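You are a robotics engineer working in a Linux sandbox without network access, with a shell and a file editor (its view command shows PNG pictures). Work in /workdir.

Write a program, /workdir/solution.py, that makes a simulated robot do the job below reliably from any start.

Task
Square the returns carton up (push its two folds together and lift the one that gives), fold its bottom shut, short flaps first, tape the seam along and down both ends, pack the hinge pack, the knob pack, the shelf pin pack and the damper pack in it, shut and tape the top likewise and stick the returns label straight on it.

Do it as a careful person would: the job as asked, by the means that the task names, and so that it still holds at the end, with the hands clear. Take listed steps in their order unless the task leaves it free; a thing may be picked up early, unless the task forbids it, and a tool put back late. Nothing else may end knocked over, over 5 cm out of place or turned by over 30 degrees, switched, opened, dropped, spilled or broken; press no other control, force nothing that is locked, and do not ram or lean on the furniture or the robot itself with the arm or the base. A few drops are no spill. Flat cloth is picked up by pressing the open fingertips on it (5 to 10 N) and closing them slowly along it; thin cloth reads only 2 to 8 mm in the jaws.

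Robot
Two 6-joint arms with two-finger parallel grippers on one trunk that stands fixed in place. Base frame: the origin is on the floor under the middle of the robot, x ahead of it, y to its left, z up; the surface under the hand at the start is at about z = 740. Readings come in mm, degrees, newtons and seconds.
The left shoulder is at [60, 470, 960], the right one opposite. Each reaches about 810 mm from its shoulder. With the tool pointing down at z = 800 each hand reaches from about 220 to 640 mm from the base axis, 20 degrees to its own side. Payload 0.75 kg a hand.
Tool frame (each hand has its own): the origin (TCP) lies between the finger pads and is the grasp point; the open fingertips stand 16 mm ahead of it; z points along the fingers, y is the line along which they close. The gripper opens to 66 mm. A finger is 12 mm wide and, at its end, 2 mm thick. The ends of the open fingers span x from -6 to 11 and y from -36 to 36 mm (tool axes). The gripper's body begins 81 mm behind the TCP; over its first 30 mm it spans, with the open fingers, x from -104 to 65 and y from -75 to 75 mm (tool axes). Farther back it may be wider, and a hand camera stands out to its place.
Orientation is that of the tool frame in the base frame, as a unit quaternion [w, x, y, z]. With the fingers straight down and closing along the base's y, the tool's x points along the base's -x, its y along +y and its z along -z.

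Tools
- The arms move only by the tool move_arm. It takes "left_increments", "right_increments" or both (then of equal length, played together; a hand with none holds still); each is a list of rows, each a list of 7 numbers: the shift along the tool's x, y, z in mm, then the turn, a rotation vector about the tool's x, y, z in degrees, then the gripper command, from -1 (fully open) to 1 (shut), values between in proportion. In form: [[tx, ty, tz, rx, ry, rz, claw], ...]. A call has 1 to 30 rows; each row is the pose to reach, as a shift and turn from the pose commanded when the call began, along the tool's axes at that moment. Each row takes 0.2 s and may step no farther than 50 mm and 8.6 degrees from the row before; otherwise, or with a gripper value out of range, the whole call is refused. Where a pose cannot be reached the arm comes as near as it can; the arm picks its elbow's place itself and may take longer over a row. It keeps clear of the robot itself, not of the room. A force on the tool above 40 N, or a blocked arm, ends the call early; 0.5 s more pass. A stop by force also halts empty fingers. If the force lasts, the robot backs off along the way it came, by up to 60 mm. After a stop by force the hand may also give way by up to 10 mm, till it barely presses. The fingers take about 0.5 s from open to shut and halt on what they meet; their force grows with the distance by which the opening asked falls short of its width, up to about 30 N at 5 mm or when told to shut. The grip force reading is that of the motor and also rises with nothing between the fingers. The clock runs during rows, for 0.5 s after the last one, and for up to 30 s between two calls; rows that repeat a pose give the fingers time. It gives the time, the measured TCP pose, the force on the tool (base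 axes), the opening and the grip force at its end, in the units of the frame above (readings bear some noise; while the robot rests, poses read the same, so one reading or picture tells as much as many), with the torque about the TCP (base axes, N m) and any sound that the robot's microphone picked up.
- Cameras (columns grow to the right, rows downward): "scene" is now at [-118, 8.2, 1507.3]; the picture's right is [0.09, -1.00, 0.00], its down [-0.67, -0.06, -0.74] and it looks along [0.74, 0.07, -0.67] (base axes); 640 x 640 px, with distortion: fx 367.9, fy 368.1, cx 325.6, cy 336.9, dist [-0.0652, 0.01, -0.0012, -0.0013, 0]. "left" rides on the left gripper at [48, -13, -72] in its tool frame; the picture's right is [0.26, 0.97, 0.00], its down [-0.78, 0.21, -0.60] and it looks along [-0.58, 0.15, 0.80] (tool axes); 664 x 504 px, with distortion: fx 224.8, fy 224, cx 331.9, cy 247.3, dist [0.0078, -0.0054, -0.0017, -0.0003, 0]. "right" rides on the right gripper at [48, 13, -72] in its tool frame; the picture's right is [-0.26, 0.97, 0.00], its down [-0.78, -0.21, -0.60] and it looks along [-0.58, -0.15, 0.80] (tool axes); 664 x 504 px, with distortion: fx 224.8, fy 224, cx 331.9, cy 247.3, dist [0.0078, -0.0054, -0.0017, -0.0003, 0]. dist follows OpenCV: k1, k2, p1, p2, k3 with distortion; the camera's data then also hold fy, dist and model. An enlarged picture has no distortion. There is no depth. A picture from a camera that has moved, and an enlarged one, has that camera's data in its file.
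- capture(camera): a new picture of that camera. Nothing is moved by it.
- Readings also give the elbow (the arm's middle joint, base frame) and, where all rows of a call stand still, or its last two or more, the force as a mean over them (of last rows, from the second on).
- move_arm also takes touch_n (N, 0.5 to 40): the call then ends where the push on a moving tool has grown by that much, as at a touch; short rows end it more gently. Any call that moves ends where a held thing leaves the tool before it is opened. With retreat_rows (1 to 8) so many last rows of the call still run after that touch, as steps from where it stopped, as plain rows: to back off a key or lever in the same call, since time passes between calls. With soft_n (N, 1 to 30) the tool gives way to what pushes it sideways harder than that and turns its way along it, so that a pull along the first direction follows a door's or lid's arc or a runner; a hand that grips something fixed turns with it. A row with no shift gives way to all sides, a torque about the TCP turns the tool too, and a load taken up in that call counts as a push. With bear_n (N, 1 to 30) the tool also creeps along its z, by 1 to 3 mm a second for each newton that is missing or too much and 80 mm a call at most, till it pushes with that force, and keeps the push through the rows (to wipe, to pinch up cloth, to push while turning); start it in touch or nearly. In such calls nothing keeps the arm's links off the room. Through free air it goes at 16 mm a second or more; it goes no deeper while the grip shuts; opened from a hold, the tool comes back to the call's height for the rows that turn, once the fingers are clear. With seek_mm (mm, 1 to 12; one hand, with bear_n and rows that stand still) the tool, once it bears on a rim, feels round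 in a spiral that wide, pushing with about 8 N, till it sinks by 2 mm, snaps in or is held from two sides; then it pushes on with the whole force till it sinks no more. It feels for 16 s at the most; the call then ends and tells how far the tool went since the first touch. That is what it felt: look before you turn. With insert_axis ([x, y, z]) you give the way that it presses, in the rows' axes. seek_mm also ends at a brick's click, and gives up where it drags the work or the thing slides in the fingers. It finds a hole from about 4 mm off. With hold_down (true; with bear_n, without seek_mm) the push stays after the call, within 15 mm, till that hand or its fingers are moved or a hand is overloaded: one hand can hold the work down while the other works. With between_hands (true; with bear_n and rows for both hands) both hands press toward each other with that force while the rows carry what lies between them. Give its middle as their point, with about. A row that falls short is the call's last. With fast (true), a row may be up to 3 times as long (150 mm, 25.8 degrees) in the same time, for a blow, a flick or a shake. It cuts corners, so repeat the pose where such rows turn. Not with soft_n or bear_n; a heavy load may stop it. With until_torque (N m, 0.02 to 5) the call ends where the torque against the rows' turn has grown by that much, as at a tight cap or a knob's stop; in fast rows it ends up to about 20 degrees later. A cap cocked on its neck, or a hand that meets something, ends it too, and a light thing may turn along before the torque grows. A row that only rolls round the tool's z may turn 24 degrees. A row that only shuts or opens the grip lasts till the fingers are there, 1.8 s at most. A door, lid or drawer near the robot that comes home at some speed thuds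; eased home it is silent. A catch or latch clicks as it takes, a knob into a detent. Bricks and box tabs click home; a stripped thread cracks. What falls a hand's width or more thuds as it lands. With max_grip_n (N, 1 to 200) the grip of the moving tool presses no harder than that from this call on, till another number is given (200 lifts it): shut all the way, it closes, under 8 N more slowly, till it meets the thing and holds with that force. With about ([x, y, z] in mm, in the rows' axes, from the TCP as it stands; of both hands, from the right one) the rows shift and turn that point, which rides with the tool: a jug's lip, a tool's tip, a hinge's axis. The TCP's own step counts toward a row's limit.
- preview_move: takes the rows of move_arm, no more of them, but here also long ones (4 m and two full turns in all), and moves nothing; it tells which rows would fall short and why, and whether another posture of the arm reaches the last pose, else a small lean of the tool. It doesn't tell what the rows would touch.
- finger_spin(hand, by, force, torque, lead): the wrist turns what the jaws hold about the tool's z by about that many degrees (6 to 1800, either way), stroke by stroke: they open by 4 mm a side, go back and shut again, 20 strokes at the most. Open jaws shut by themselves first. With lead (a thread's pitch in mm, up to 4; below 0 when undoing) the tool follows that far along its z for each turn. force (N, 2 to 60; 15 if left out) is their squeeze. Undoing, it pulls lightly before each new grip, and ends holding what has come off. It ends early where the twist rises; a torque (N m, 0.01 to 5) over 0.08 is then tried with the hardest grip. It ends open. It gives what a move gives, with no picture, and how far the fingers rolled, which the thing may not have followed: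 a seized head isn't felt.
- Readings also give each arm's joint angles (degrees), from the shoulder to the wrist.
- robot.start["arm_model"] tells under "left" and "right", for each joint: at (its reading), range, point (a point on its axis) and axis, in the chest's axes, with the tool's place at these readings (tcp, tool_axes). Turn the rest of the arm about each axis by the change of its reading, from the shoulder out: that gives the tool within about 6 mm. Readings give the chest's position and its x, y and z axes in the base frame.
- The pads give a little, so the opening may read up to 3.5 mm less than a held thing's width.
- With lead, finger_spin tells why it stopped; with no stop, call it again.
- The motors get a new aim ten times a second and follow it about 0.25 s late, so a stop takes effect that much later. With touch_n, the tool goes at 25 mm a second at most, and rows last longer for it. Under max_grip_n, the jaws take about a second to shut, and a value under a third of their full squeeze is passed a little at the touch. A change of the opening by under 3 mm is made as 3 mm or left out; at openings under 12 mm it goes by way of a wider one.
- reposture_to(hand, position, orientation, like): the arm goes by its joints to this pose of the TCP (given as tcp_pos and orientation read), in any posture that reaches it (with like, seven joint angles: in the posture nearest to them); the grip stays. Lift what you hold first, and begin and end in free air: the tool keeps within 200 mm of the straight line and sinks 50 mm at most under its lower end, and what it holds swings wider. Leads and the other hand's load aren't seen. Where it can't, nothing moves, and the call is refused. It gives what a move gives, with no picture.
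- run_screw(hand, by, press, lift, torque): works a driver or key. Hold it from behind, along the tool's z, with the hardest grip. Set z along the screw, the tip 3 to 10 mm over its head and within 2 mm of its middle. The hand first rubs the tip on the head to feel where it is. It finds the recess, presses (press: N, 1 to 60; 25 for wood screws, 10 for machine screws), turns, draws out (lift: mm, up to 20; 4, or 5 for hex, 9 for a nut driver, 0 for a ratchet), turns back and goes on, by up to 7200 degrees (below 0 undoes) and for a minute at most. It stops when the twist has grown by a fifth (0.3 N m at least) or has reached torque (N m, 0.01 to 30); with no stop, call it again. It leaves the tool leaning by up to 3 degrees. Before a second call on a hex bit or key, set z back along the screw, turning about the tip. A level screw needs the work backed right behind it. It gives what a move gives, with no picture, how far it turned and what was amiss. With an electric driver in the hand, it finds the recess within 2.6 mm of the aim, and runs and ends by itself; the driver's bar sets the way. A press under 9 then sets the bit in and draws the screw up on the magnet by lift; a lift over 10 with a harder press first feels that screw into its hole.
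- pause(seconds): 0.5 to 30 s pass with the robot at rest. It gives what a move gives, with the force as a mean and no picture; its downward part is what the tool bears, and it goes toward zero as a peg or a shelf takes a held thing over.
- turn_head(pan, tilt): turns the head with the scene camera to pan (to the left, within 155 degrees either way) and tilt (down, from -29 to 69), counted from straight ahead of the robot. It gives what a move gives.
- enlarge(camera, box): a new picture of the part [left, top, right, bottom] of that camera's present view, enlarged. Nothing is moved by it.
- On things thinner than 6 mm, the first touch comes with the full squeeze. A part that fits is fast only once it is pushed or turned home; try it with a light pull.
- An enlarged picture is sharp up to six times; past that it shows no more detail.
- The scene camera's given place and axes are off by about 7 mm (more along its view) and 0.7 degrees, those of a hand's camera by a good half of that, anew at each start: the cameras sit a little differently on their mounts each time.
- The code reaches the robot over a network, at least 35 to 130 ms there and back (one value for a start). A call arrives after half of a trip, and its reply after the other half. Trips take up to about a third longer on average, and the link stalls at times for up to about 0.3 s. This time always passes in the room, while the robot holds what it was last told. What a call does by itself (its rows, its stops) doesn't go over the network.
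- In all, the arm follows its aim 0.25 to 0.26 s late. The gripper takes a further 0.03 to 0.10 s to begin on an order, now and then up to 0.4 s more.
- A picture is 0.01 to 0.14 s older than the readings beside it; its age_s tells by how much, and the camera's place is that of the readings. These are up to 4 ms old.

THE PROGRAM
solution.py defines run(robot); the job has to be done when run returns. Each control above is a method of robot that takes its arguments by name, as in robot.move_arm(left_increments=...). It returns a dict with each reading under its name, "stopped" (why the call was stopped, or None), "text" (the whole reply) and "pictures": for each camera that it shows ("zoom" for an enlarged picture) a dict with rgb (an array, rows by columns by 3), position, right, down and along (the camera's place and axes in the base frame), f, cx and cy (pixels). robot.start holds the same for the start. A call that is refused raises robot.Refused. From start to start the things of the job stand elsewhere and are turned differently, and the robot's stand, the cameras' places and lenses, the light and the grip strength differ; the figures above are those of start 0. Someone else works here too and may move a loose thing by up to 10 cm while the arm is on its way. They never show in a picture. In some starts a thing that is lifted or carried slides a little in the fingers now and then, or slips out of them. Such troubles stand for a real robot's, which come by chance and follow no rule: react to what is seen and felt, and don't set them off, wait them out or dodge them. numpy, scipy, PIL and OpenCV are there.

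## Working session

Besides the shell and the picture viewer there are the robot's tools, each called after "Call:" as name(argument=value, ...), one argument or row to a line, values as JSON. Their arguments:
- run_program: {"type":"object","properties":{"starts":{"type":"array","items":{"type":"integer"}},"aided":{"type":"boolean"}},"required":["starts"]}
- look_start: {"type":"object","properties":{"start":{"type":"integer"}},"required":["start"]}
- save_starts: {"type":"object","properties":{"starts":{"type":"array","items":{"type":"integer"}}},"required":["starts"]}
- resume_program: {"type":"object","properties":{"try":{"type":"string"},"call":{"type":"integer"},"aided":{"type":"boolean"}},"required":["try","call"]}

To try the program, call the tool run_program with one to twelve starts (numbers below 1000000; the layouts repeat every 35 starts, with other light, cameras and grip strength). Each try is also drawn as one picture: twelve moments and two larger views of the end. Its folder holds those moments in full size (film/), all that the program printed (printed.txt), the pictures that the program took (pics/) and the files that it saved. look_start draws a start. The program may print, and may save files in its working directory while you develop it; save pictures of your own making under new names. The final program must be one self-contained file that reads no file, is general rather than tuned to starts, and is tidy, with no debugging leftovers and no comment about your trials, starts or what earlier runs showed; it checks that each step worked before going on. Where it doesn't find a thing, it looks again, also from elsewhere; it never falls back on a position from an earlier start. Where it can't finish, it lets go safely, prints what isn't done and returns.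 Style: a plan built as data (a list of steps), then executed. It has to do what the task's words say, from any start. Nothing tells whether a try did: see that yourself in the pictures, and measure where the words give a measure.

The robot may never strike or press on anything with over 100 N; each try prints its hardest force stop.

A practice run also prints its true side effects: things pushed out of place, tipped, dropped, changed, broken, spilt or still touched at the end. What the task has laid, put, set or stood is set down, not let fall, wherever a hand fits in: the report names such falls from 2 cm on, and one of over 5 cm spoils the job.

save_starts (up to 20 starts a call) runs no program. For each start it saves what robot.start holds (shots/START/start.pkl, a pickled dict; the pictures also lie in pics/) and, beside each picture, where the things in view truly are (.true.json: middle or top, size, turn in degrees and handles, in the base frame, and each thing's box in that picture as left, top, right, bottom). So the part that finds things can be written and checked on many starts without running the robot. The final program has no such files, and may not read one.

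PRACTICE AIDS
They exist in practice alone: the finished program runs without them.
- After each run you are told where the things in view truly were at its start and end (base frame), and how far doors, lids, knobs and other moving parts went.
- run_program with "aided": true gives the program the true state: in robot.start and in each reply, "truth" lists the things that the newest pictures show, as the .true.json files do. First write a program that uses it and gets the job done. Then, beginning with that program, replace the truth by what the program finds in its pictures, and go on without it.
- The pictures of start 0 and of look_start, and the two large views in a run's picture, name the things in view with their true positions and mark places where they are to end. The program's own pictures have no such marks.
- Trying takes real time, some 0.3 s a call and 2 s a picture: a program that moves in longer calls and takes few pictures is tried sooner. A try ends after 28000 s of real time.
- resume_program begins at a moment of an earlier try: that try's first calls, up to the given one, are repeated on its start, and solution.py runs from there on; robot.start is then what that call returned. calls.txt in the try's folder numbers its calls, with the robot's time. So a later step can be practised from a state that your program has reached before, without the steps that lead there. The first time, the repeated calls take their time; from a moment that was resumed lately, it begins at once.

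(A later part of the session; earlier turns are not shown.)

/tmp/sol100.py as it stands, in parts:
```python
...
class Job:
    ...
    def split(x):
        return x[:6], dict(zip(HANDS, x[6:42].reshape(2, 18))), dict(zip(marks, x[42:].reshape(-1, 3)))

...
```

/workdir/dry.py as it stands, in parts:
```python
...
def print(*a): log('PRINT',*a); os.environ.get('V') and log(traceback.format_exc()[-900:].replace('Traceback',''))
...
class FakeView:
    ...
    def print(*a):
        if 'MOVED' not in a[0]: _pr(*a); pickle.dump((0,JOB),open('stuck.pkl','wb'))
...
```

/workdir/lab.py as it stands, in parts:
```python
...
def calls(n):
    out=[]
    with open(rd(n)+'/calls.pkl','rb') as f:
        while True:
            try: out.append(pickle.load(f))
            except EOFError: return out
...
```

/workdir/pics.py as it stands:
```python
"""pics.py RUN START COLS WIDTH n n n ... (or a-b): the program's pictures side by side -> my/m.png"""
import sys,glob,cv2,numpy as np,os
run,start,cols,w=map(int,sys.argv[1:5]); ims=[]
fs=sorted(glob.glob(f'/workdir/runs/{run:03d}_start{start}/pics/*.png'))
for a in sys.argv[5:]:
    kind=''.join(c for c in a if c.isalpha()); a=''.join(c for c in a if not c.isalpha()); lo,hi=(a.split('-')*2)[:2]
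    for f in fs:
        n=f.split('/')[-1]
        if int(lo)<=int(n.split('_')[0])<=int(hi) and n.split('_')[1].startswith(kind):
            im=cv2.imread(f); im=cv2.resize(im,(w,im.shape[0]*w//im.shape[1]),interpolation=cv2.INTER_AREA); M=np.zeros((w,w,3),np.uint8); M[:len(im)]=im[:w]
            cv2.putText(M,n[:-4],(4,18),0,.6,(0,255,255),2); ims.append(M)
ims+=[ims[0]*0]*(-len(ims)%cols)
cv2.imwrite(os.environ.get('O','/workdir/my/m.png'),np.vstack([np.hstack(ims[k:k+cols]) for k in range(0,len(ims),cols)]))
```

Call:
run_program(
  starts=[318,319,320,321,322,323,324,325,326,327,328,329],
)

```text
start 318: the program ran to its end; ended at 1274 s after 585 calls; force stops 0; side effects: none; picture: runs/109_start318/film.png
truly, at the start (base frame, mm): returns carton middle [359.0, -182.0, 742.0], turned -79.0 degrees; hinge pack middle [302.0, 74.0, 759.0], turned 171.0 degrees; returns carton inside top [316.0, -190.0, 828.0], turned -79.0 degrees; knob pack middle [288.0, 230.0, 758.0], turned -104.0 degrees; shelf pin pack middle [472.0, 35.0, 755.0], turned -146.0 degrees; damper pack middle [421.0, 130.0, 756.0], turned -74.0 degrees; returns label middle [547.0, 151.0, 815.0], turned -85.0 degrees; returns carton left wall middle [353.0, -148.0, 749.0], turned to 2.0 degrees (shut 90.0, open 0.0); returns carton left top flap middle [441.0, -131.0, 749.0], turned to 0.0 degrees (shut 90.0, open 0.0); returns carton front top flap middle [451.0, -164.0, 742.0], turned to 0.0 degrees (shut 90.0, open 0.0); returns carton back wall middle [391.0, -349.0, 752.0], turned to 178.0 degrees (shut 90.0, open 0.0); returns carton left bottom flap middle [264.0, -164.0, 749.0], turned to 0.0 degrees (shut 90.0, open 0.0); returns carton back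 top flap middle [483.0, -331.0, 752.0], turned to 0.0 degrees (shut 90.0, open 0.0); returns carton front bottom flap middle [267.0, -200.0, 742.0], turned to 0.0 degrees (shut 90.0, open 0.0); returns carton back bottom flap middle [299.0, -367.0, 752.0], turned to 0.0 degrees (shut 90.0, open 0.0); label feeder middle [573.0, 153.0, 777.0], turned -85.0 degrees
truly, at the end (base frame, mm): returns carton middle [439.0, -68.0, 792.0], turned -34.0 degrees; returns label middle [416.0, -108.0, 845.0], turned -124.0 degrees; red tape gun middle [414.0, -628.0, 769.0], turned 10.0 degrees; returns carton back top flap middle [371.0, -180.0, 843.0], turned to 90.2 degrees (shut 90.0, open 0.0); returns carton right top flap middle [457.0, -187.0, 839.0], turned to 90.0 degrees (shut 90.0, open 0.0); returns carton back wall middle [346.0, -215.0, 792.0], turned to 92.3 degrees (shut 90.0, open 0.0); returns carton right wall middle [493.0, -210.0, 792.0], turned to 87.7 degrees (shut 90.0, open 0.0)
truly, parts that move: returns carton left wall turns from 90 (shut) to 0 (open) degrees: 2 at the start, 2 to 118.7 on the way, 87.7 at the end; returns carton left top flap turns from 90 (shut) to 0 (open) degrees: 0 at the start, 0 to 104.4 on the way, 90 at the end; returns carton front top flap turns from 90 (shut) to 0 (open) degrees: 0 at the start, 0 to 90.3 on the way, 90.3 at the end; returns carton back wall turns from 90 (shut) to 0 (open) degrees: 178 at the start, 61.3 to 178 on the way, 92.3 at the end; returns carton left bottom flap turns from 90 (shut) to 0 (open) degrees: 0 at the start, 0 to 103.3 on the way, 89.7 at the end; returns carton back top flap turns from 90 (shut) to 0 (open) degrees: 0 at the start, -2.2 to 90.3 on the way, 90.2 at the end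; returns carton front bottom flap turns from 90 (shut) to 0 (open) degrees: 0 at the start, -1 to 90.3 on the way, 90 at the end; returns carton back bottom flap turns from 90 (shut) to 0 (open) degrees: 0 at the start, -1.3 to 90.3 on the way, 90 at the end
pack the knob pack: a move ended early (stopped in row 5 (left hand): the held thing left the tool; the commanded pose is now the measured one)
tape the top: a move ended early (stopped in row 12 (right hand): the held thing left the tool; the commanded pose is now the measured one)
Done.

start 319: the program ran to its end; ended at 1141 s after 513 calls; force stops 0; side effects: none; picture: runs/109_start319/film.png
truly, at the start (base frame, mm): returns carton middle [398.0, -188.0, 742.0], turned -62.0 degrees; hinge pack middle [335.0, 48.0, 759.0], turned -98.0 degrees; returns carton inside top [359.0, -209.0, 828.0], turned -62.0 degrees; knob pack middle [408.0, 293.0, 758.0], turned 26.0 degrees; shelf pin pack middle [337.0, 160.0, 755.0], turned 142.0 degrees; damper pack middle [439.0, 63.0, 756.0], turned 120.0 degrees; returns label middle [584.0, 176.0, 815.0], turned -85.0 degrees; returns carton left bottom flap middle [302.0, -199.0, 749.0], turned to 0.0 degrees (shut 90.0, open 0.0); returns carton front bottom flap middle [315.0, -232.0, 742.0], turned to 0.0 degrees (shut 90.0, open 0.0); returns carton left wall middle [382.0, -157.0, 749.0], turned to 2.0 degrees (shut 90.0, open 0.0); returns carton back bottom flap middle [394.0, -382.0, 752.0], turned to 0.0 degrees (shut 90.0, open 0.0); returns carton left top flap middle [462.0, -116.0, 749.0], turned to 0.0 degrees (shut 90.0, open 0.0); returns carton back wall middle [477.0, -339.0, 752.0], turned to 178.0 degrees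 (shut 90.0, open 0.0); returns carton front top flap middle [482.0, -145.0, 742.0], turned to 0.0 degrees (shut 90.0, open 0.0); returns carton back top flap middle [560.0, -295.0, 752.0], turned to 0.0 degrees (shut 90.0, open 0.0); label feeder middle [609.0, 178.0, 777.0], turned -85.0 degrees
truly, at the end (base frame, mm): returns carton middle [442.0, -63.0, 792.0], turned -34.0 degrees; returns label middle [421.0, -103.0, 845.0], turned -123.0 degrees; red tape gun middle [468.0, -578.0, 769.0], turned 9.0 degrees; returns carton back top flap middle [374.0, -175.0, 843.0], turned to 90.2 degrees (shut 90.0, open 0.0); returns carton right top flap middle [460.0, -182.0, 839.0], turned to 90.0 degrees (shut 90.0, open 0.0); returns carton back wall middle [349.0, -210.0, 792.0], turned to 92.3 degrees (shut 90.0, open 0.0); returns carton right wall middle [496.0, -206.0, 792.0], turned to 87.7 degrees (shut 90.0, open 0.0)
truly, parts that move: returns carton left bottom flap turns from 90 (shut) to 0 (open) degrees: 0 at the start, 0 to 103.9 on the way, 89.7 at the end; returns carton front bottom flap turns from 90 (shut) to 0 (open) degrees: 0 at the start, -1.4 to 90.3 on the way, 90 at the end; returns carton left wall turns from 90 (shut) to 0 (open) degrees: 2 at the start, 2 to 118 on the way, 87.7 at the end; returns carton back bottom flap turns from 90 (shut) to 0 (open) degrees: 0 at the start, -1.5 to 90.3 on the way, 90 at the end; returns carton left top flap turns from 90 (shut) to 0 (open) degrees: 0 at the start, 0 to 104.4 on the way, 90 at the end; returns carton back wall turns from 90 (shut) to 0 (open) degrees: 178 at the start, 62 to 178 on the way, 92.3 at the end; returns carton front top flap turns from 90 (shut) to 0 (open) degrees: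 0 at the start, 0 to 90.3 on the way, 90.3 at the end; returns carton back top flap turns from 90 (shut) to 0 (open) degrees: 0 at the start, -1.4 to 90.3 on the way, 90.2 at the end
Done.

start 320: the program ran to its end; ended at 1383 s after 642 calls; force stops 0; side effects: none; picture: runs/109_start320/film.png
truly, at the start (base frame, mm): returns carton middle [417.0, -259.0, 742.0], turned -61.0 degrees; hinge pack middle [401.0, -61.0, 759.0], turned -106.0 degrees; returns carton inside top [378.0, -280.0, 828.0], turned -61.0 degrees; knob pack middle [385.0, 107.0, 758.0], turned 51.0 degrees; shelf pin pack middle [579.0, -103.0, 755.0], turned -94.0 degrees; damper pack middle [585.0, -16.0, 756.0], turned -90.0 degrees; returns label middle [665.0, -126.0, 815.0], turned -84.0 degrees; returns carton left bottom flap middle [321.0, -271.0, 749.0], turned to 0.0 degrees (shut 90.0, open 0.0); returns carton front bottom flap middle [335.0, -304.0, 742.0], turned to 0.0 degrees (shut 90.0, open 0.0); returns carton left wall middle [400.0, -228.0, 749.0], turned to 2.0 degrees (shut 90.0, open 0.0); returns carton left top flap middle [479.0, -185.0, 749.0], turned to 0.0 degrees (shut 90.0, open 0.0); returns carton back bottom flap middle [417.0, -453.0, 752.0], turned to 0.0 degrees (shut 90.0, open 0.0); returns carton front top flap middle [499.0, -214.0, 742.0], turned to 0.0 degrees (shut 90.0, open 0.0); returns carton back wall middle [499.0, -408.0, 752.0], turned to 178.0 degrees (shut 90.0, open 0.0); returns carton back top flap middle [581.0, -362.0, 752.0], turned to 0.0 degrees (shut 90.0, open 0.0)
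truly, at the end (base frame, mm): returns carton middle [463.0, -29.0, 792.0], turned -86.0 degrees; returns label middle [420.0, -36.0, 845.0], turned 2.0 degrees; red tape gun middle [468.0, -726.0, 769.0], turned 10.0 degrees
truly, parts that move: returns carton left bottom flap turns from 90 (shut) to 0 (open) degrees: 0 at the start, 0 to 104.4 on the way, 89.7 at the end; returns carton front bottom flap turns from 90 (shut) to 0 (open) degrees: 0 at the start, -0.3 to 90.3 on the way, 90 at the end; returns carton left wall turns from 90 (shut) to 0 (open) degrees: 2 at the start, 2 to 118.2 on the way, 87.8 at the end; returns carton left top flap turns from 90 (shut) to 0 (open) degrees: 0 at the start, 0 to 104.4 on the way, 90 at the end; returns carton back bottom flap turns from 90 (shut) to 0 (open) degrees: 0 at the start, -0.5 to 90.3 on the way, 90 at the end; returns carton front top flap turns from 90 (shut) to 0 (open) degrees: 0 at the start, 0 to 90.3 on the way, 90.3 at the end; returns carton back wall turns from 90 (shut) to 0 (open) degrees: 178 at the start, 61.8 to 178 on the way, 92.2 at the end; returns carton back top flap turns from 90 (shut) to 0 (open) degrees: 0 at the start, -2 to 90.3 on the way, 90.1 at the end
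make room for the carton: a move ended early (stopped in row 5 (left hand): the held thing left the tool; the commanded pose is now the measured one)
make room for the carton: the right hand feels nothing under it
tape the top: a move ended early (stopped in row 17 (right hand): the held thing left the tool; the commanded pose is now the measured one)
Done.

start 321: the program ran to its end; ended at 1146 s after 528 calls; force stops 0; side effects: none; picture: runs/109_start321/film.png
truly, at the start (base frame, mm): returns carton middle [411.0, -110.0, 742.0], turned -86.0 degrees; hinge pack middle [348.0, 120.0, 759.0], turned 22.0 degrees; returns carton inside top [367.0, -114.0, 828.0], turned -86.0 degrees; knob pack middle [330.0, 363.0, 758.0], turned -113.0 degrees; shelf pin pack middle [447.0, 108.0, 755.0], turned -79.0 degrees; damper pack middle [381.0, 261.0, 756.0], turned 89.0 degrees; returns label middle [553.0, 204.0, 815.0], turned -101.0 degrees; returns carton left bottom flap middle [319.0, -82.0, 749.0], turned to 0.0 degrees (shut 90.0, open 0.0); returns carton left wall middle [409.0, -75.0, 749.0], turned to 2.0 degrees (shut 90.0, open 0.0); returns carton front bottom flap middle [318.0, -117.0, 742.0], turned to 0.0 degrees (shut 90.0, open 0.0); returns carton left top flap middle [498.0, -68.0, 749.0], turned to 0.0 degrees (shut 90.0, open 0.0); returns carton front top flap middle [505.0, -103.0, 742.0], turned to 0.0 degrees (shut 90.0, open 0.0); returns carton back bottom flap middle [331.0, -287.0, 752.0], turned to 0.0 degrees (shut 90.0, open 0.0); returns carton back wall middle [424.0, -280.0, 752.0], turned to 178.0 degrees (shut 90.0, open 0.0); label feeder middle [578.0, 199.0, 777.0], turned -101.0 degrees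; returns carton back top flap middle [518.0, -272.0, 752.0], turned to 0.0 degrees (shut 90.0, open 0.0)
truly, at the end (base frame, mm): returns carton middle [444.0, -61.0, 792.0], turned -34.0 degrees; returns label middle [421.0, -103.0, 845.0], turned -124.0 degrees; red tape gun middle [469.0, -526.0, 769.0], turned 10.0 degrees; returns carton back top flap middle [376.0, -173.0, 843.0], turned to 90.2 degrees (shut 90.0, open 0.0); returns carton right top flap middle [462.0, -180.0, 839.0], turned to 90.0 degrees (shut 90.0, open 0.0); returns carton back wall middle [352.0, -209.0, 792.0], turned to 92.3 degrees (shut 90.0, open 0.0); returns carton right wall middle [499.0, -203.0, 792.0], turned to 87.7 degrees (shut 90.0, open 0.0)
truly, parts that move: returns carton left bottom flap turns from 90 (shut) to 0 (open) degrees: 0 at the start, 0 to 103.4 on the way, 89.7 at the end; returns carton left wall turns from 90 (shut) to 0 (open) degrees: 2 at the start, 2 to 118.8 on the way, 87.7 at the end; returns carton front bottom flap turns from 90 (shut) to 0 (open) degrees: 0 at the start, -1.4 to 90.3 on the way, 90 at the end; returns carton left top flap turns from 90 (shut) to 0 (open) degrees: 0 at the start, 0 to 104.2 on the way, 90 at the end; returns carton front top flap turns from 90 (shut) to 0 (open) degrees: 0 at the start, 0 to 90.3 on the way, 90.3 at the end; returns carton back bottom flap turns from 90 (shut) to 0 (open) degrees: 0 at the start, -1.5 to 90.3 on the way, 90 at the end; returns carton back wall turns from 90 (shut) to 0 (open) degrees: 178 at the start, 61.2 to 178 on the way, 92.3 at the end; returns carton back top flap turns from 90 (shut) to 0 (open) degrees: 0 at the start, -2 to 90.3 on the way, 90.2 at the end
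make room for the carton: a move ended early (stopped in row 5 (left hand): the held thing left the tool; the commanded pose is now the measured one)
fold the far long flap of the top over them: a move ended early (stopped in row 10 (left hand): the held thing left the tool; the commanded pose is now the measured one)
Done.

start 322: the program ran to its end; ended at 1222 s after 548 calls; force stops 0; side effects: none; picture: runs/109_start322/film.png
truly, at the start (base frame, mm): hinge pack middle [329.0, -5.0, 759.0], turned 177.0 degrees; returns carton inside top [475.0, -270.0, 828.0], turned -101.0 degrees; knob pack middle [449.0, 57.0, 758.0], turned 53.0 degrees; shelf pin pack middle [630.0, -104.0, 755.0], turned -97.0 degrees; damper pack middle [467.0, 166.0, 756.0], turned -93.0 degrees; returns label middle [595.0, 30.0, 815.0], turned -90.0 degrees; returns carton left bottom flap middle [437.0, -227.0, 749.0], turned to 0.0 degrees (shut 90.0, open 0.0); returns carton front bottom flap middle [427.0, -261.0, 742.0], turned to 0.0 degrees (shut 90.0, open 0.0); returns carton back bottom flap middle [396.0, -428.0, 752.0], turned to 0.0 degrees (shut 90.0, open 0.0); returns carton left wall middle [526.0, -244.0, 749.0], turned to 2.0 degrees (shut 90.0, open 0.0); returns carton right bottom flap middle [393.0, -463.0, 745.0], turned to -0.0 degrees (shut 90.0, open 0.0); returns carton back wall middle [488.0, -445.0, 752.0], turned to 178.0 degrees (shut 90.0, open 0.0); returns carton left top flap middle [614.0, -260.0, 749.0], turned to 0.0 degrees (shut 90.0, open 0.0); returns carton front top flap middle [612.0, -295.0, 742.0], turned to 0.0 degrees (shut 90.0, open 0.0); returns carton back top flap middle [581.0, -462.0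, 752.0], turned to 0.0 degrees (shut 90.0, open 0.0)
truly, at the end (base frame, mm): returns carton middle [445.0, -65.0, 792.0], turned -34.0 degrees; returns label middle [427.0, -101.0, 845.0], turned -122.0 degrees; returns carton back top flap middle [377.0, -176.0, 843.0], turned to 90.1 degrees (shut 90.0, open 0.0); returns carton right top flap middle [463.0, -184.0, 839.0], turned to 90.0 degrees (shut 90.0, open 0.0); returns carton back wall middle [352.0, -212.0, 792.0], turned to 92.3 degrees (shut 90.0, open 0.0); red tape gun middle [469.0, -677.0, 769.0], turned 10.0 degrees; returns carton right wall middle [499.0, -207.0, 792.0], turned to 87.7 degrees (shut 90.0, open 0.0)
truly, parts that move: returns carton left bottom flap turns from 90 (shut) to 0 (open) degrees: 0 at the start, 0 to 104.3 on the way, 89.7 at the end; returns carton front bottom flap turns from 90 (shut) to 0 (open) degrees: 0 at the start, -0.2 to 90.3 on the way, 90 at the end; returns carton back bottom flap turns from 90 (shut) to 0 (open) degrees: 0 at the start, -0.2 to 90.3 on the way, 90 at the end; returns carton left wall turns from 90 (shut) to 0 (open) degrees: 2 at the start, 2 to 119 on the way, 87.7 at the end; returns carton right bottom flap turns from 90 (shut) to 0 (open) degrees: -0 at the start, -0 to 103.6 on the way, 89.7 at the end; returns carton back wall turns from 90 (shut) to 0 (open) degrees: 178 at the start, 61 to 178 on the way, 92.3 at the end; returns carton left top flap turns from 90 (shut) to 0 (open) degrees: 0 at the start, 0 to 104 on the way, 90 at the end; returns carton front top flap turns from 90 (shut) to 0 (open) degrees: 0 at the start, -0.1 to 90.3 on the way, 90.3 at the end
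pack the knob pack: the knob pack has been moved
Done.

start 323: the program ran to its end; ended at 1203 s after 527 calls; force stops 0; side effects: none; picture: runs/109_start323/film.png
truly, at the start (base frame, mm): hinge pack middle [317.0, 81.0, 759.0], turned -83.0 degrees; returns carton inside top [443.0, -151.0, 828.0], turned -87.0 degrees; knob pack middle [522.0, 242.0, 758.0], turned -86.0 degrees; shelf pin pack middle [512.0, 63.0, 755.0], turned -154.0 degrees; damper pack middle [398.0, 224.0, 756.0], turned -142.0 degrees; returns label middle [632.0, 89.0, 815.0], turned -78.0 degrees; returns carton left bottom flap middle [396.0, -118.0, 749.0], turned to 0.0 degrees (shut 90.0, open 0.0); returns carton front bottom flap middle [393.0, -153.0, 742.0], turned to 0.0 degrees (shut 90.0, open 0.0); returns carton back bottom flap middle [401.0, -323.0, 752.0], turned to 0.0 degrees (shut 90.0, open 0.0); returns carton left wall middle [485.0, -114.0, 749.0], turned to 2.0 degrees (shut 90.0, open 0.0); returns carton back wall middle [495.0, -318.0, 752.0], turned to 178.0 degrees (shut 90.0, open 0.0); returns carton left top flap middle [575.0, -110.0, 749.0], turned to 0.0 degrees (shut 90.0, open 0.0); returns carton front top flap middle [581.0, -145.0, 742.0], turned to 0.0 degrees (shut 90.0, open 0.0); returns carton back top flap middle [589.0, -314.0, 752.0], turned to 0.0 degrees (shut 90.0, open 0.0)
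truly, at the end (base frame, mm): returns carton middle [448.0, -73.0, 792.0], turned -35.0 degrees; returns label middle [427.0, -111.0, 845.0], turned -124.0 degrees; red tape gun middle [470.0, -577.0, 769.0], turned 10.0 degrees; returns carton back top flap middle [379.0, -183.0, 843.0], turned to 90.1 degrees (shut 90.0, open 0.0); returns carton right top flap middle [465.0, -192.0, 839.0], turned to 90.0 degrees (shut 90.0, open 0.0); returns carton back wall middle [354.0, -219.0, 792.0], turned to 92.3 degrees (shut 90.0, open 0.0); returns carton right wall middle [501.0, -216.0, 792.0], turned to 87.7 degrees (shut 90.0, open 0.0)
truly, parts that move: returns carton left bottom flap turns from 90 (shut) to 0 (open) degrees: 0 at the start, 0 to 103.3 on the way, 89.7 at the end; returns carton front bottom flap turns from 90 (shut) to 0 (open) degrees: 0 at the start, -0.5 to 90.3 on the way, 90 at the end; returns carton back bottom flap turns from 90 (shut) to 0 (open) degrees: 0 at the start, -0.3 to 90.3 on the way, 90 at the end; returns carton left wall turns from 90 (shut) to 0 (open) degrees: 2 at the start, 2 to 118.2 on the way, 87.7 at the end; returns carton back wall turns from 90 (shut) to 0 (open) degrees: 178 at the start, 61.8 to 178 on the way, 92.3 at the end; returns carton left top flap turns from 90 (shut) to 0 (open) degrees: 0 at the start, 0 to 104.6 on the way, 90 at the end; returns carton front top flap turns from 90 (shut) to 0 (open) degrees: 0 at the start, 0 to 90.3 on the way, 90.3 at the end; returns carton back top flap turns from 90 (shut) to 0 (open) degrees: 0 at the start, -1.8 to 90.3 on the way, 90.1 at the end
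Done.

start 324: the program ran to its end; ended at 1109 s after 506 calls; force stops 0; side effects: none; picture: runs/109_start324/film.png
truly, at the start (base frame, mm): returns carton middle [427.0, -63.0, 742.0], turned -107.0 degrees; hinge pack middle [273.0, 87.0, 759.0], turned -94.0 degrees; returns carton inside top [385.0, -50.0, 828.0], turned -107.0 degrees; knob pack middle [321.0, 217.0, 758.0], turned 163.0 degrees; shelf pin pack middle [447.0, 145.0, 755.0], turned -165.0 degrees; damper pack middle [484.0, 280.0, 756.0], turned 73.0 degrees; returns label middle [606.0, 58.0, 815.0], turned -73.0 degrees; returns carton back bottom flap middle [288.0, -198.0, 752.0], turned to 0.0 degrees (shut 90.0, open 0.0); returns carton back wall middle [378.0, -226.0, 752.0], turned to 178.0 degrees (shut 90.0, open 0.0); returns carton front bottom flap middle [337.0, -36.0, 742.0], turned to 0.0 degrees (shut 90.0, open 0.0); returns carton left bottom flap middle [351.0, -3.0, 749.0], turned to 0.0 degrees (shut 90.0, open 0.0); returns carton left wall middle [437.0, -30.0, 749.0], turned to 2.0 degrees (shut 90.0, open 0.0); returns carton back top flap middle [468.0, -253.0, 752.0], turned to 0.0 degrees (shut 90.0, open 0.0); returns carton front top flap middle [517.0, -90.0, 742.0], turned to 0.0 degrees (shut 90.0, open 0.0); returns carton left top flap middle [523.0, -56.0, 749.0], turned to 0.0 degrees (shut 90.0, open 0.0); label feeder middle [631.0, 66.0, 777.0], turned -73.0 degrees
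truly, at the end (base frame, mm): returns carton middle [440.0, -69.0, 792.0], turned -34.0 degrees; returns label middle [373.0, -178.0, 845.0], turned -125.0 degrees; red tape gun middle [420.0, -577.0, 769.0], turned 10.0 degrees; returns carton back top flap middle [373.0, -181.0, 843.0], turned to 90.2 degrees (shut 90.0, open 0.0); returns carton right top flap middle [459.0, -188.0, 839.0], turned to 89.9 degrees (shut 90.0, open 0.0); returns carton back wall middle [349.0, -217.0, 792.0], turned to 92.3 degrees (shut 90.0, open 0.0); returns carton right wall middle [496.0, -211.0, 792.0], turned to 87.7 degrees (shut 90.0, open 0.0)
truly, parts that move: returns carton back bottom flap turns from 90 (shut) to 0 (open) degrees: 0 at the start, -0.2 to 90.3 on the way, 90 at the end; returns carton back wall turns from 90 (shut) to 0 (open) degrees: 178 at the start, 63.2 to 178 on the way, 92.3 at the end; returns carton front bottom flap turns from 90 (shut) to 0 (open) degrees: 0 at the start, -0.1 to 90.3 on the way, 90 at the end; returns carton left bottom flap turns from 90 (shut) to 0 (open) degrees: 0 at the start, 0 to 103.4 on the way, 89.7 at the end; returns carton left wall turns from 90 (shut) to 0 (open) degrees: 2 at the start, 2 to 116.8 on the way, 87.7 at the end; returns carton back top flap turns from 90 (shut) to 0 (open) degrees: 0 at the start, -1.7 to 90.3 on the way, 90.2 at the end; returns carton front top flap turns from 90 (shut) to 0 (open) degrees: 0 at the start, 0 to 90.3 on the way, 90.2 at the end; returns carton left top flap turns from 90 (shut) to 0 (open) degrees: 0 at the start, 0 to 104.2 on the way, 89.9 at the end
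Done.

start 325: the program ran to its end; ended at 1173 s after 533 calls; force stops 0; side effects: none; picture: runs/109_start325/film.png
truly, at the start (base frame, mm): returns carton middle [428.0, -266.0, 742.0], turned -92.0 degrees; hinge pack middle [339.0, 67.0, 759.0], turned 68.0 degrees; returns carton inside top [383.0, -264.0, 828.0], turned -92.0 degrees; knob pack middle [457.0, 52.0, 758.0], turned -38.0 degrees; shelf pin pack middle [464.0, -65.0, 755.0], turned -96.0 degrees; damper pack middle [366.0, 195.0, 756.0], turned -137.0 degrees; returns label middle [586.0, 58.0, 815.0], turned -106.0 degrees; returns carton left wall middle [429.0, -231.0, 749.0], turned to 2.0 degrees (shut 90.0, open 0.0); returns carton left bottom flap middle [339.0, -227.0, 749.0], turned to 0.0 degrees (shut 90.0, open 0.0); returns carton front bottom flap middle [334.0, -262.0, 742.0], turned to 0.0 degrees (shut 90.0, open 0.0); returns carton back wall middle [421.0, -436.0, 752.0], turned to 178.0 degrees (shut 90.0, open 0.0); returns carton left top flap middle [519.0, -234.0, 749.0], turned to 0.0 degrees (shut 90.0, open 0.0); returns carton front top flap middle [522.0, -269.0, 742.0], turned to 0.0 degrees (shut 90.0, open 0.0); returns carton back bottom flap middle [327.0, -432.0, 752.0], turned to 0.0 degrees (shut 90.0, open 0.0); returns carton back top flap middle [515.0, -439.0, 752.0], turned to 0.0 degrees (shut 90.0, open 0.0); label feeder middle [611.0, 51.0, 777.0], turned -106.0 degrees
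truly, at the end (base frame, mm): returns carton middle [447.0, -74.0, 792.0], turned -35.0 degrees; returns label middle [423.0, -112.0, 845.0], turned -124.0 degrees; returns carton back top flap middle [377.0, -184.0, 843.0], turned to 90.1 degrees (shut 90.0, open 0.0); returns carton right top flap middle [463.0, -193.0, 839.0], turned to 90.0 degrees (shut 90.0, open 0.0); returns carton back wall middle [352.0, -219.0, 792.0], turned to 92.3 degrees (shut 90.0, open 0.0); red tape gun middle [467.0, -678.0, 769.0], turned 10.0 degrees; returns carton right wall middle [499.0, -217.0, 792.0], turned to 87.7 degrees (shut 90.0, open 0.0)
truly, parts that move: returns carton left wall turns from 90 (shut) to 0 (open) degrees: 2 at the start, 2 to 118.8 on the way, 87.7 at the end; returns carton left bottom flap turns from 90 (shut) to 0 (open) degrees: 0 at the start, 0 to 104 on the way, 89.7 at the end; returns carton front bottom flap turns from 90 (shut) to 0 (open) degrees: 0 at the start, -1.5 to 90.3 on the way, 90 at the end; returns carton back wall turns from 90 (shut) to 0 (open) degrees: 178 at the start, 61.3 to 178 on the way, 92.3 at the end; returns carton left top flap turns from 90 (shut) to 0 (open) degrees: 0 at the start, 0 to 104.5 on the way, 90 at the end; returns carton front top flap turns from 90 (shut) to 0 (open) degrees: 0 at the start, 0 to 90.3 on the way, 90.3 at the end; returns carton back bottom flap turns from 90 (shut) to 0 (open) degrees: 0 at the start, -1.5 to 90.3 on the way, 90 at the end; returns carton back top flap turns from 90 (shut) to 0 (open) degrees: 0 at the start, -2.1 to 90.3 on the way, 90.1 at the end
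Done.

start 326: the program ran to its end; ended at 1291 s after 586 calls; force stops 0; side effects: none; picture: runs/109_start326/film.png
truly, at the start (base frame, mm): returns carton middle [379.0, -227.0, 742.0], turned -64.0 degrees; hinge pack middle [405.0, 9.0, 759.0], turned -138.0 degrees; returns carton inside top [338.0, -246.0, 828.0], turned -64.0 degrees; knob pack middle [401.0, 157.0, 758.0], turned -152.0 degrees; shelf pin pack middle [516.0, -5.0, 755.0], turned -99.0 degrees; damper pack middle [578.0, -131.0, 756.0], turned -52.0 degrees; returns label middle [598.0, 37.0, 815.0], turned -89.0 degrees; returns carton back wall middle [453.0, -380.0, 752.0], turned to 178.0 degrees (shut 90.0, open 0.0); returns carton back bottom flap middle [369.0, -421.0, 752.0], turned to 0.0 degrees (shut 90.0, open 0.0); returns carton back top flap middle [537.0, -339.0, 752.0], turned to 0.0 degrees (shut 90.0, open 0.0); returns carton left top flap middle [444.0, -156.0, 749.0], turned to 0.0 degrees (shut 90.0, open 0.0); returns carton left wall middle [363.0, -195.0, 749.0], turned to 2.0 degrees (shut 90.0, open 0.0); returns carton front top flap middle [463.0, -186.0, 742.0], turned to 0.0 degrees (shut 90.0, open 0.0); label feeder middle [624.0, 38.0, 777.0], turned -89.0 degrees; returns carton front bottom flap middle [294.0, -268.0, 742.0], turned to 0.0 degrees (shut 90.0, open 0.0); returns carton left bottom flap middle [282.0, -235.0, 749.0], turned to 0.0 degrees (shut 90.0, open 0.0)
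truly, at the end (base frame, mm): returns carton middle [444.0, -59.0, 792.0], turned -35.0 degrees; returns label middle [424.0, -99.0, 845.0], turned -124.0 degrees; returns carton back top flap middle [375.0, -170.0, 843.0], turned to 90.2 degrees (shut 90.0, open 0.0); returns carton right top flap middle [461.0, -179.0, 839.0], turned to 90.0 degrees (shut 90.0, open 0.0); red tape gun middle [472.0, -678.0, 769.0], turned 10.0 degrees; returns carton back wall middle [350.0, -205.0, 792.0], turned to 92.3 degrees (shut 90.0, open 0.0); returns carton right wall middle [497.0, -202.0, 792.0], turned to 87.7 degrees (shut 90.0, open 0.0)
truly, parts that move: returns carton back wall turns from 90 (shut) to 0 (open) degrees: 178 at the start, 61.5 to 178 on the way, 92.3 at the end; returns carton back bottom flap turns from 90 (shut) to 0 (open) degrees: 0 at the start, -1.2 to 90.3 on the way, 90 at the end; returns carton back top flap turns from 90 (shut) to 0 (open) degrees: 0 at the start, -2 to 90.3 on the way, 90.2 at the end; returns carton left top flap turns from 90 (shut) to 0 (open) degrees: 0 at the start, 0 to 104.6 on the way, 90 at the end; returns carton left wall turns from 90 (shut) to 0 (open) degrees: 2 at the start, 2 to 118.5 on the way, 87.7 at the end; returns carton front top flap turns from 90 (shut) to 0 (open) degrees: 0 at the start, 0 to 90.3 on the way, 90.3 at the end; returns carton front bottom flap turns from 90 (shut) to 0 (open) degrees: 0 at the start, -0.6 to 90.3 on the way, 90 at the end; returns carton left bottom flap turns from 90 (shut) to 0 (open) degrees: 0 at the start, 0 to 103.4 on the way, 89.7 at the end
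tape the bottom: a move ended early (stopped in row 17 (right hand): the held thing left the tool; the commanded pose is now the measured one)
Done.

start 327: the program ran to its end; ended at 1188 s after 526 calls; force stops 0; side effects: none; picture: runs/109_start327/film.png
truly, at the start (base frame, mm): returns carton middle [400.0, -165.0, 742.0], turned -90.0 degrees; hinge pack middle [295.0, 40.0, 759.0], turned -91.0 degrees; returns carton inside top [355.0, -165.0, 828.0], turned -90.0 degrees; knob pack middle [351.0, 221.0, 758.0], turned 0.0 degrees; shelf pin pack middle [591.0, -42.0, 755.0], turned 61.0 degrees; damper pack middle [476.0, 210.0, 756.0], turned 116.0 degrees; returns label middle [545.0, 80.0, 815.0], turned -90.0 degrees; returns carton front bottom flap middle [306.0, -165.0, 742.0], turned to 0.0 degrees (shut 90.0, open 0.0); returns carton left wall middle [400.0, -130.0, 749.0], turned to 2.0 degrees (shut 90.0, open 0.0); returns carton left bottom flap middle [310.0, -130.0, 749.0], turned to 0.0 degrees (shut 90.0, open 0.0); returns carton back wall middle [400.0, -335.0, 752.0], turned to 178.0 degrees (shut 90.0, open 0.0); returns carton back bottom flap middle [306.0, -335.0, 752.0], turned to 0.0 degrees (shut 90.0, open 0.0); returns carton front top flap middle [494.0, -165.0, 742.0], turned to 0.0 degrees (shut 90.0, open 0.0); returns carton left top flap middle [490.0, -130.0, 749.0], turned to 0.0 degrees (shut 90.0, open 0.0); returns carton back top flap middle [494.0, -335.0, 752.0], turned to 0.0 degrees (shut 90.0, open 0.0); label feeder middle [571.0, 80.0, 777.0], turned -90.0 degrees
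truly, at the end (base frame, mm): returns carton middle [445.0, -69.0, 792.0], turned -34.0 degrees; returns label middle [422.0, -107.0, 845.0], turned -123.0 degrees; red tape gun middle [419.0, -625.0, 769.0], turned 10.0 degrees; returns carton back top flap middle [377.0, -181.0, 843.0], turned to 90.1 degrees (shut 90.0, open 0.0); returns carton right top flap middle [463.0, -188.0, 839.0], turned to 90.0 degrees (shut 90.0, open 0.0); returns carton back wall middle [353.0, -216.0, 792.0], turned to 92.3 degrees (shut 90.0, open 0.0); returns carton right wall middle [500.0, -210.0, 792.0], turned to 87.7 degrees (shut 90.0, open 0.0)
truly, parts that move: returns carton front bottom flap turns from 90 (shut) to 0 (open) degrees: 0 at the start, -1.1 to 90.3 on the way, 90 at the end; returns carton left wall turns from 90 (shut) to 0 (open) degrees: 2 at the start, 2 to 117.7 on the way, 87.7 at the end; returns carton left bottom flap turns from 90 (shut) to 0 (open) degrees: 0 at the start, 0 to 103.6 on the way, 89.7 at the end; returns carton back wall turns from 90 (shut) to 0 (open) degrees: 178 at the start, 62.3 to 178 on the way, 92.3 at the end; returns carton back bottom flap turns from 90 (shut) to 0 (open) degrees: 0 at the start, -1.3 to 90.3 on the way, 90 at the end; returns carton front top flap turns from 90 (shut) to 0 (open) degrees: 0 at the start, 0 to 90.3 on the way, 90.3 at the end; returns carton left top flap turns from 90 (shut) to 0 (open) degrees: 0 at the start, 0 to 104.2 on the way, 90 at the end; returns carton back top flap turns from 90 (shut) to 0 (open) degrees: 0 at the start, -2.3 to 90.3 on the way, 90.1 at the end
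Done.

start 328: the program ran to its end; ended at 1155 s after 523 calls; force stops 0; side effects: none; picture: runs/109_start328/film.png
truly, at the start (base frame, mm): hinge pack middle [321.0, 13.0, 759.0], turned -86.0 degrees; returns carton inside top [442.0, -117.0, 828.0], turned -99.0 degrees; knob pack middle [351.0, 191.0, 758.0], turned -166.0 degrees; shelf pin pack middle [440.0, 84.0, 755.0], turned -26.0 degrees; damper pack middle [477.0, 260.0, 756.0], turned 0.0 degrees; returns label middle [602.0, 153.0, 815.0], turned -96.0 degrees; returns carton left bottom flap middle [403.0, -75.0, 749.0], turned to 0.0 degrees (shut 90.0, open 0.0); returns carton front bottom flap middle [393.0, -109.0, 742.0], turned to 0.0 degrees (shut 90.0, open 0.0); returns carton left wall middle [492.0, -89.0, 749.0], turned to 2.0 degrees (shut 90.0, open 0.0); label feeder middle [628.0, 150.0, 777.0], turned -96.0 degrees; returns carton back bottom flap middle [367.0, -277.0, 752.0], turned to 0.0 degrees (shut 90.0, open 0.0); returns carton back wall middle [460.0, -292.0, 752.0], turned to 178.0 degrees (shut 90.0, open 0.0); returns carton left top flap middle [580.0, -103.0, 749.0], turned to 0.0 degrees (shut 90.0, open 0.0)
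truly, at the end (base frame, mm): returns carton middle [446.0, -72.0, 792.0], turned -35.0 degrees; returns label middle [424.0, -109.0, 845.0], turned -124.0 degrees; red tape gun middle [474.0, -575.0, 769.0], turned 10.0 degrees; returns carton back top flap middle [378.0, -183.0, 843.0], turned to 90.1 degrees (shut 90.0, open 0.0); returns carton right top flap middle [464.0, -192.0, 839.0], turned to 90.0 degrees (shut 90.0, open 0.0); returns carton back wall middle [353.0, -219.0, 792.0], turned to 92.3 degrees (shut 90.0, open 0.0); returns carton right wall middle [500.0, -215.0, 792.0], turned to 87.7 degrees (shut 90.0, open 0.0)
truly, parts that move: returns carton left bottom flap turns from 90 (shut) to 0 (open) degrees: 0 at the start, 0 to 103.3 on the way, 89.7 at the end; returns carton front bottom flap turns from 90 (shut) to 0 (open) degrees: 0 at the start, -1.3 to 90.3 on the way, 90 at the end; returns carton left wall turns from 90 (shut) to 0 (open) degrees: 2 at the start, 2 to 117.8 on the way, 87.7 at the end; returns carton back bottom flap turns from 90 (shut) to 0 (open) degrees: 0 at the start, -1.5 to 90.3 on the way, 90 at the end; returns carton back wall turns from 90 (shut) to 0 (open) degrees: 178 at the start, 62.2 to 178 on the way, 92.3 at the end; returns carton left top flap turns from 90 (shut) to 0 (open) degrees: 0 at the start, 0 to 104.3 on the way, 90 at the end; returns carton back top flap turns from 90 (shut) to 0 (open) degrees: 0 at the start, -1.9 to 90.3 on the way, 90.1 at the end; returns carton right bottom flap turns from 90 (shut) to 0 (open) degrees: -0 at the start, -0 to 103.4 on the way, 89.7 at the end
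pack the damper pack: the damper pack has been moved
Done.

start 329: the program ran to its end; ended at 2099 s after 910 calls; force stops 0; side effects: none; picture: runs/109_start329/film.png
truly, at the start (base frame, mm): returns carton middle [400.0, -115.0, 742.0], turned -90.0 degrees; hinge pack middle [270.0, 161.0, 759.0], turned -75.0 degrees; returns carton inside top [355.0, -115.0, 828.0], turned -90.0 degrees; knob pack middle [466.0, 259.0, 758.0], turned 76.0 degrees; shelf pin pack middle [359.0, 46.0, 755.0], turned 170.0 degrees; damper pack middle [374.0, 211.0, 756.0], turned -47.0 degrees; returns label middle [545.0, 130.0, 815.0], turned -90.0 degrees; returns carton left bottom flap middle [310.0, -80.0, 749.0], turned to 0.0 degrees (shut 90.0, open 0.0); returns carton front bottom flap middle [306.0, -115.0, 742.0], turned to 0.0 degrees (shut 90.0, open 0.0); returns carton left wall middle [400.0, -80.0, 749.0], turned to 2.0 degrees (shut 90.0, open 0.0); returns carton back bottom flap middle [306.0, -285.0, 752.0], turned to 0.0 degrees (shut 90.0, open 0.0); returns carton back wall middle [400.0, -285.0, 752.0], turned to 178.0 degrees (shut 90.0, open 0.0); returns carton left top flap middle [490.0, -80.0, 749.0], turned to 0.0 degrees (shut 90.0, open 0.0); returns carton front top flap middle [494.0, -115.0, 742.0], turned to 0.0 degrees (shut 90.0, open 0.0); label feeder middle [571.0, 130.0, 777.0], turned -90.0 degrees; returns carton back top flap middle [494.0, -285.0, 752.0], turned to 0.0 degrees (shut 90.0, open 0.0)
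truly, at the end (base frame, mm): returns carton middle [441.0, -73.0, 792.0], turned -34.0 degrees; returns label middle [419.0, -111.0, 845.0], turned -123.0 degrees; red tape gun middle [419.0, -576.0, 769.0], turned 10.0 degrees; label feeder middle [571.0, 130.0, 777.0], turned -90.0 degrees; returns carton back top flap middle [373.0, -184.0, 843.0], turned to 90.1 degrees (shut 90.0, open 0.0); returns carton right top flap middle [459.0, -192.0, 839.0], turned to 90.0 degrees (shut 90.0, open 0.0); returns carton back wall middle [348.0, -220.0, 792.0], turned to 92.3 degrees (shut 90.0, open 0.0); returns carton left wall middle [294.0, -78.0, 792.0], turned to 87.7 degrees (shut 90.0, open 0.0); returns carton left top flap middle [330.0, -101.0, 839.0], turned to 90.0 degrees (shut 90.0, open 0.0); returns carton right wall middle [495.0, -215.0, 792.0], turned to 87.7 degrees (shut 90.0, open 0.0)
truly, parts that move: returns carton left bottom flap turns from 90 (shut) to 0 (open) degrees: 0 at the start, 0 to 103.4 on the way, 89.7 at the end; returns carton front bottom flap turns from 90 (shut) to 0 (open) degrees: 0 at the start, -1.5 to 90.3 on the way, 90 at the end; returns carton left wall turns from 90 (shut) to 0 (open) degrees: 2 at the start, 2 to 117 on the way, 87.7 at the end; returns carton back bottom flap turns from 90 (shut) to 0 (open) degrees: 0 at the start, -1.5 to 90.3 on the way, 90 at the end; returns carton back wall turns from 90 (shut) to 0 (open) degrees: 178 at the start, 63 to 178 on the way, 92.3 at the end; returns carton left top flap turns from 90 (shut) to 0 (open) degrees: 0 at the start, 0 to 104.6 on the way, 90 at the end; returns carton front top flap turns from 90 (shut) to 0 (open) degrees: 0 at the start, 0 to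 90.3 on the way, 90.3 at the end; returns carton back top flap turns from 90 (shut) to 0 (open) degrees: 0 at the start, -1.7 to 90.3 on the way, 90.1 at the end
pack the hinge pack: the hinge pack has been moved
stick the label on: a move ended early (left hand out of reach, approached as far as the arm can)
stick the label on: the label is nowhere to be seen
stick the label on: the label is nowhere to be seen
stick the label on: the label is nowhere to be seen
stick the label on: the label is nowhere to be seen
stick the label on: the label is nowhere to be seen
stick the label on: the label is nowhere to be seen
stick the label on: the label is nowhere to be seen
Not done: stick the label on; take the hands away
```

```bash
cd /workdir; cmp solution.py old/solution_109.py && echo same; grep reposture runs/109_start329/calls.txt | tr '\n' ';'; echo; sed -n '/^def label_ways/,/^def clear_hands/p' solution.py
```

```text
same
1 0.8 s reposture_to;2 1.7 s reposture_to;273 614.3 s reposture_to;274 615.1 s reposture_to;513 1134.1 s reposture_to;514 1134.9 s reposture_to;516 1139.8 s reposture_to;518 1141.8 s reposture_to;571 1273.1 s reposture_to;572 1273.8 s reposture_to;623 1399.7 s reposture_to;624 1400.5 s reposture_to;677 1529.2 s reposture_to;678 1530.0 s reposture_to;731 1658.0 s reposture_to;732 1658.7 s reposture_to;785 1789.2 s reposture_to;786 1790.0 s reposture_to;839 1921.1 s reposture_to;840 1921.9 s reposture_to;893 2052.4 s reposture_to;894 2053.2 s reposture_to;
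def label_ways(job):
    """The ways to bring the label to the carton: hand, hold, its poses at the feeder, goal, the other hand's poses."""
    rig, source = job.rig, job.places["label"]
    for hand, skew, pitch, side in product(HANDS, (0, 20), (27, 33, 40), (1, -1)):
        end = ENDS[hand]
        R = turn(skew * end * Z) @ axes((cos(pitch), 0, -sin(pitch)), x=side * end * Y)
        hold = placing((3, 0, 9), -48 * X, R)
        way = [source @ (hold + shift) for shift in ((-35, 0, 15), (-20, 0, 0), (0, 0, 0), (-100, 0, 50))]
        for flap in (FAR, NEAR) if rig.room_for(hand, way, ["label"], 34) > 6 else ():
            goal = job.carton.pose @ Pose((0, 42 * flap, TOP), turn((90 + 90 * end) * Z))
            if rig.room_for(hand, laying(goal, hold), ["carton"], 0) > 6:
                for dabs in (dabbing(goal, pitch) for pitch in (72, 58, 44, 30)):
                    if rig.room_for(other_hand(hand), dabs, ["carton", *PACKS], 44) > 6:
                        yield hand, hold, way, goal, dabs


def make_way_for_label(job):
    """Moves the carton, if need be, so that a hand gets at both the label and the carton's top."""
    def will_do(pose):
        job.note_carton(carton.but(pose=pose))
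        way = next(label_ways(job), None)
        job.note_carton(carton)
        return way is not None

    for _ in range(4):
        carton = job.see_carton()
        if will_do(carton.pose):
            return
        touch = placing(TIP, carton.pose.p + TOP * Z, leaning(0))
        for x, y in in_order(np.hypot, range(-60, 61, 30), range(-200, 41, 40)):
            shift, pose = vec(x, y, 0), carton.pose + (x, y, 0)
            if (gap_to(others_than(job, "carton"), np.vstack(carton.but(pose=pose).shape)) > 30
                    and all(will_do(pose + off) for off in (0 * X, 12 * X, -12 * X, 12 * Y, -12 * Y))):
                drag(job.rig, OPEN, 13, right=(touch, touch + shift))
                job.note_carton(carton.but(pose=pose))
                break
        else:
            shove(job, "bench")
    raise Trouble("no hand can bring the label to the carton")


def see_label(job, near):
    """The label's pose, if it is seen about there; fingers may hide much of it."""
    view = job.rig.look(at=near.p, span=330)
    change, edges, _ = fit_outlines(lambda x: [(view, moved(near.slid(x), LABEL_SHAPE), "white")],
                                    (15, 15, 10), (40, 20, 8, 3))
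    pose = near.slid(change)
    white = view.shows("white", pose @ [(x, y, 0) for x in range(10, 51, 10) for y in range(-30, 31, 10)])
    return pose if edges > 25 and white.mean() > .25 else None


def peel_label(job):
    """Draws the label off its feeder."""
    rig = job.rig
    rig.rest()
    source = job.find("label")
    make_way_for_label(job)
    hand, hold, way, *job.label_goal = next(label_ways(job))
    rig.travel(other_hand(hand), REST)
    rig.travel(hand, way[0], way[1:], opening=34)
    seen = see_label(job, source)
    if apart(seen, source) > 12 if seen else not job.again:
        raise Trouble("the label feeder has been moved")
    rig.move(speed=40, **{hand: way[1:3]})
    rig.grip(**{hand: 0})
    job.note_held(hand, "label", hold)
    rig.move(speed=35, **{hand: way[3]})


def stick_label(job):
    """Lays the label on a long flap, far end first, and has the other hand press it on."""
    rig = job.rig
    if not job.held:
        peel_label(job)
    (hand, (_, hold)), = job.held.items()
    other, (goal, dabs) = other_hand(hand), job.label_goal
    over, *onward = laying(goal, hold)
    rig.travel(hand, over, onward)
    rig.move(speed=60, **{hand: goal @ hold + 10 * Z})
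    seen = see_label(job, goal + 2 * Z)
    job.note_empty(hand)
    if not seen:
        raise Trouble("the label is not in the fingers")
    hold = seen.inverse @ (goal + 2 * Z) @ hold
    rig.move(speed=40, **{hand: [goal @ hold + 10 * Z, goal @ hold + 4 * Z]})

    rig.travel(other, dabs[0], dabs[1:], opening=44)
    rig.move(speed=50, **{other: dabs[1:4]})
    rig.grip(**{hand: 10})
    rig.move(speed=30, **{hand: goal @ (hold + (-30, 0, 10))})
    rig.move(**{hand: laying(goal, hold)[-1]})
    for part in (dabs[4:9], dabs[9:14], dabs[14:]):
        rig.move(speed=70, dwell=1, **{other: part})
    for hand in (other, hand):
        rig.travel(hand, REST)
    seen = see_label(job, goal)
    carton = job.carton.fitted([rig.look(at=job.carton.pose.p, span=640)])
    if not seen or abs(wrap(seen.yaw - carton.pose.yaw, 180)) > 6:
        raise Trouble("the label does not lie straight on the carton")


# ------------------------------------------------------------------ the plan

def clear_hands(job):
```

```bash
cd /workdir && python3 - <<'E'
import glob,json
L=[l.split() for l in open('/workdir/runs/109_start329/calls.txt') if l[0].isdigit()]
P=[l for l in L if l[3] in('enlarge','capture')]
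fs=sorted(glob.glob('/workdir/runs/109_start329/pics/*.json'),key=lambda f:int(f.split('/')[-1].split('_')[0]))
print(len(P),len(fs))
for l,f in zip(P[::-1],fs[::-1]):
    if 495<int(l[0])<575: print(l[0],l[1],f.split('/')[-1][:-5],end=' | ')
E
```

```text
330 333
573 1273.9 629_zoom | 569 1269.4 625_right | 567 1265.3 623_right | 565 1261.1 621_right | 563 1255.3 619_right | 561 1252.0 617_right | 558 1243.5 614_right | 553 1226.5 609_left | 550 1217.4 605_left | 548 1213.9 603_left | 546 1210.6 601_left | 544 1207.1 599_left | 542 1203.5 597_left | 539 1193.8 594_zoom | 538 1193.6 593_zoom | 537 1193.5 592_zoom | 536 1193.1 591_zoom | 534 1188.2 589_zoom | 533 1185.4 588_left | 531 1180.0 586_left | 529 1173.7 584_left | 527 1167.0 582_left | 524 1153.8 578_zoom | 523 1151.0 577_zoom | 522 1147.2 576_zoom | 519 1141.9 573_zoom | 501 1103.1 555_zoom | 
```

```bash
cd /workdir && sed -n 499,520p runs/109_start329/calls.txt | tr '\n' ';'; python3 pics.py 109 329 3 400 555 573 576; grep -l "out of reach" runs/*/printed.txt | tail -8 | while read f; do echo $f; grep "out of reach" $f | cut -c1-120; done
```

```text
499 1100.7 s move_arm;500 1103.0 s move_arm;501 1103.1 s enlarge;502 1104.5 s move_arm;503 1110.3 s move_arm;504 1112.5 s move_arm;505 1114.3 s move_arm;506 1116.3 s move_arm;507 1117.8 s move_arm;508 1120.6 s move_arm;509 1123.4 s move_arm;510 1125.5 s move_arm;511 1131.4 s move_arm;512 1133.3 s move_arm;513 1134.1 s reposture_to;514 1134.9 s reposture_to;515 1139.0 s move_arm;516 1139.8 s reposture_to;517 1141.0 s move_arm;518 1141.8 s reposture_to;519 1141.9 s enlarge;520 1146.0 s move_arm;runs/057_start5/printed.txt
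make room for the carton: a move ended early (right hand out of reach, approached as far as the arm can)
runs/061_start19/printed.txt
pack the shelf pin pack: a move ended early (left hand out of reach, approached as far as the arm can)
pack the shelf pin pack: a move ended early (left hand out of reach, approached as far as the arm can)
pack the shelf pin pack: a move ended early (left hand out of reach, approached as far as the arm can)
pack the shelf pin pack: a move ended early (left hand out of reach, approached as far as the arm can)
runs/080_start226/printed.txt
turn the top's seam toward the tape gun: a move ended early (right hand out of reach, approached as far as the arm can)
runs/093_start302/printed.txt
turn the bottom's seam toward the tape gun: a move ended early (right hand out of reach, approached as far as the arm ca
runs/093_start303/printed.txt
tape the top: a move ended early (right hand out of reach, approached as far as the arm can)
tape the top: a move ended early (right hand out of reach, approached as far as the arm can)
tape the top: a move ended early (right hand out of reach, approached as far as the arm can)
tape the top: a move ended early (right hand out of reach, approached as far as the arm can)
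tape the top: a move ended early (right hand out of reach, approached as far as the arm can)
tape the top: a move ended early (right hand out of reach, approached as far as the arm can)
tape the top: a move ended early (right hand out of reach, approached as far as the arm can)
runs/099_start303/printed.txt
lay: a move ended early (right hand out of reach, approached as far as the arm can)
runs/100_start317/printed.txt
turn the bottom's seam toward the tape gun: a move ended early (right hand out of reach, approached as far as the arm ca
runs/109_start329/printed.txt
stick the label on: a move ended early (left hand out of reach, approached as far as the arm can)
```

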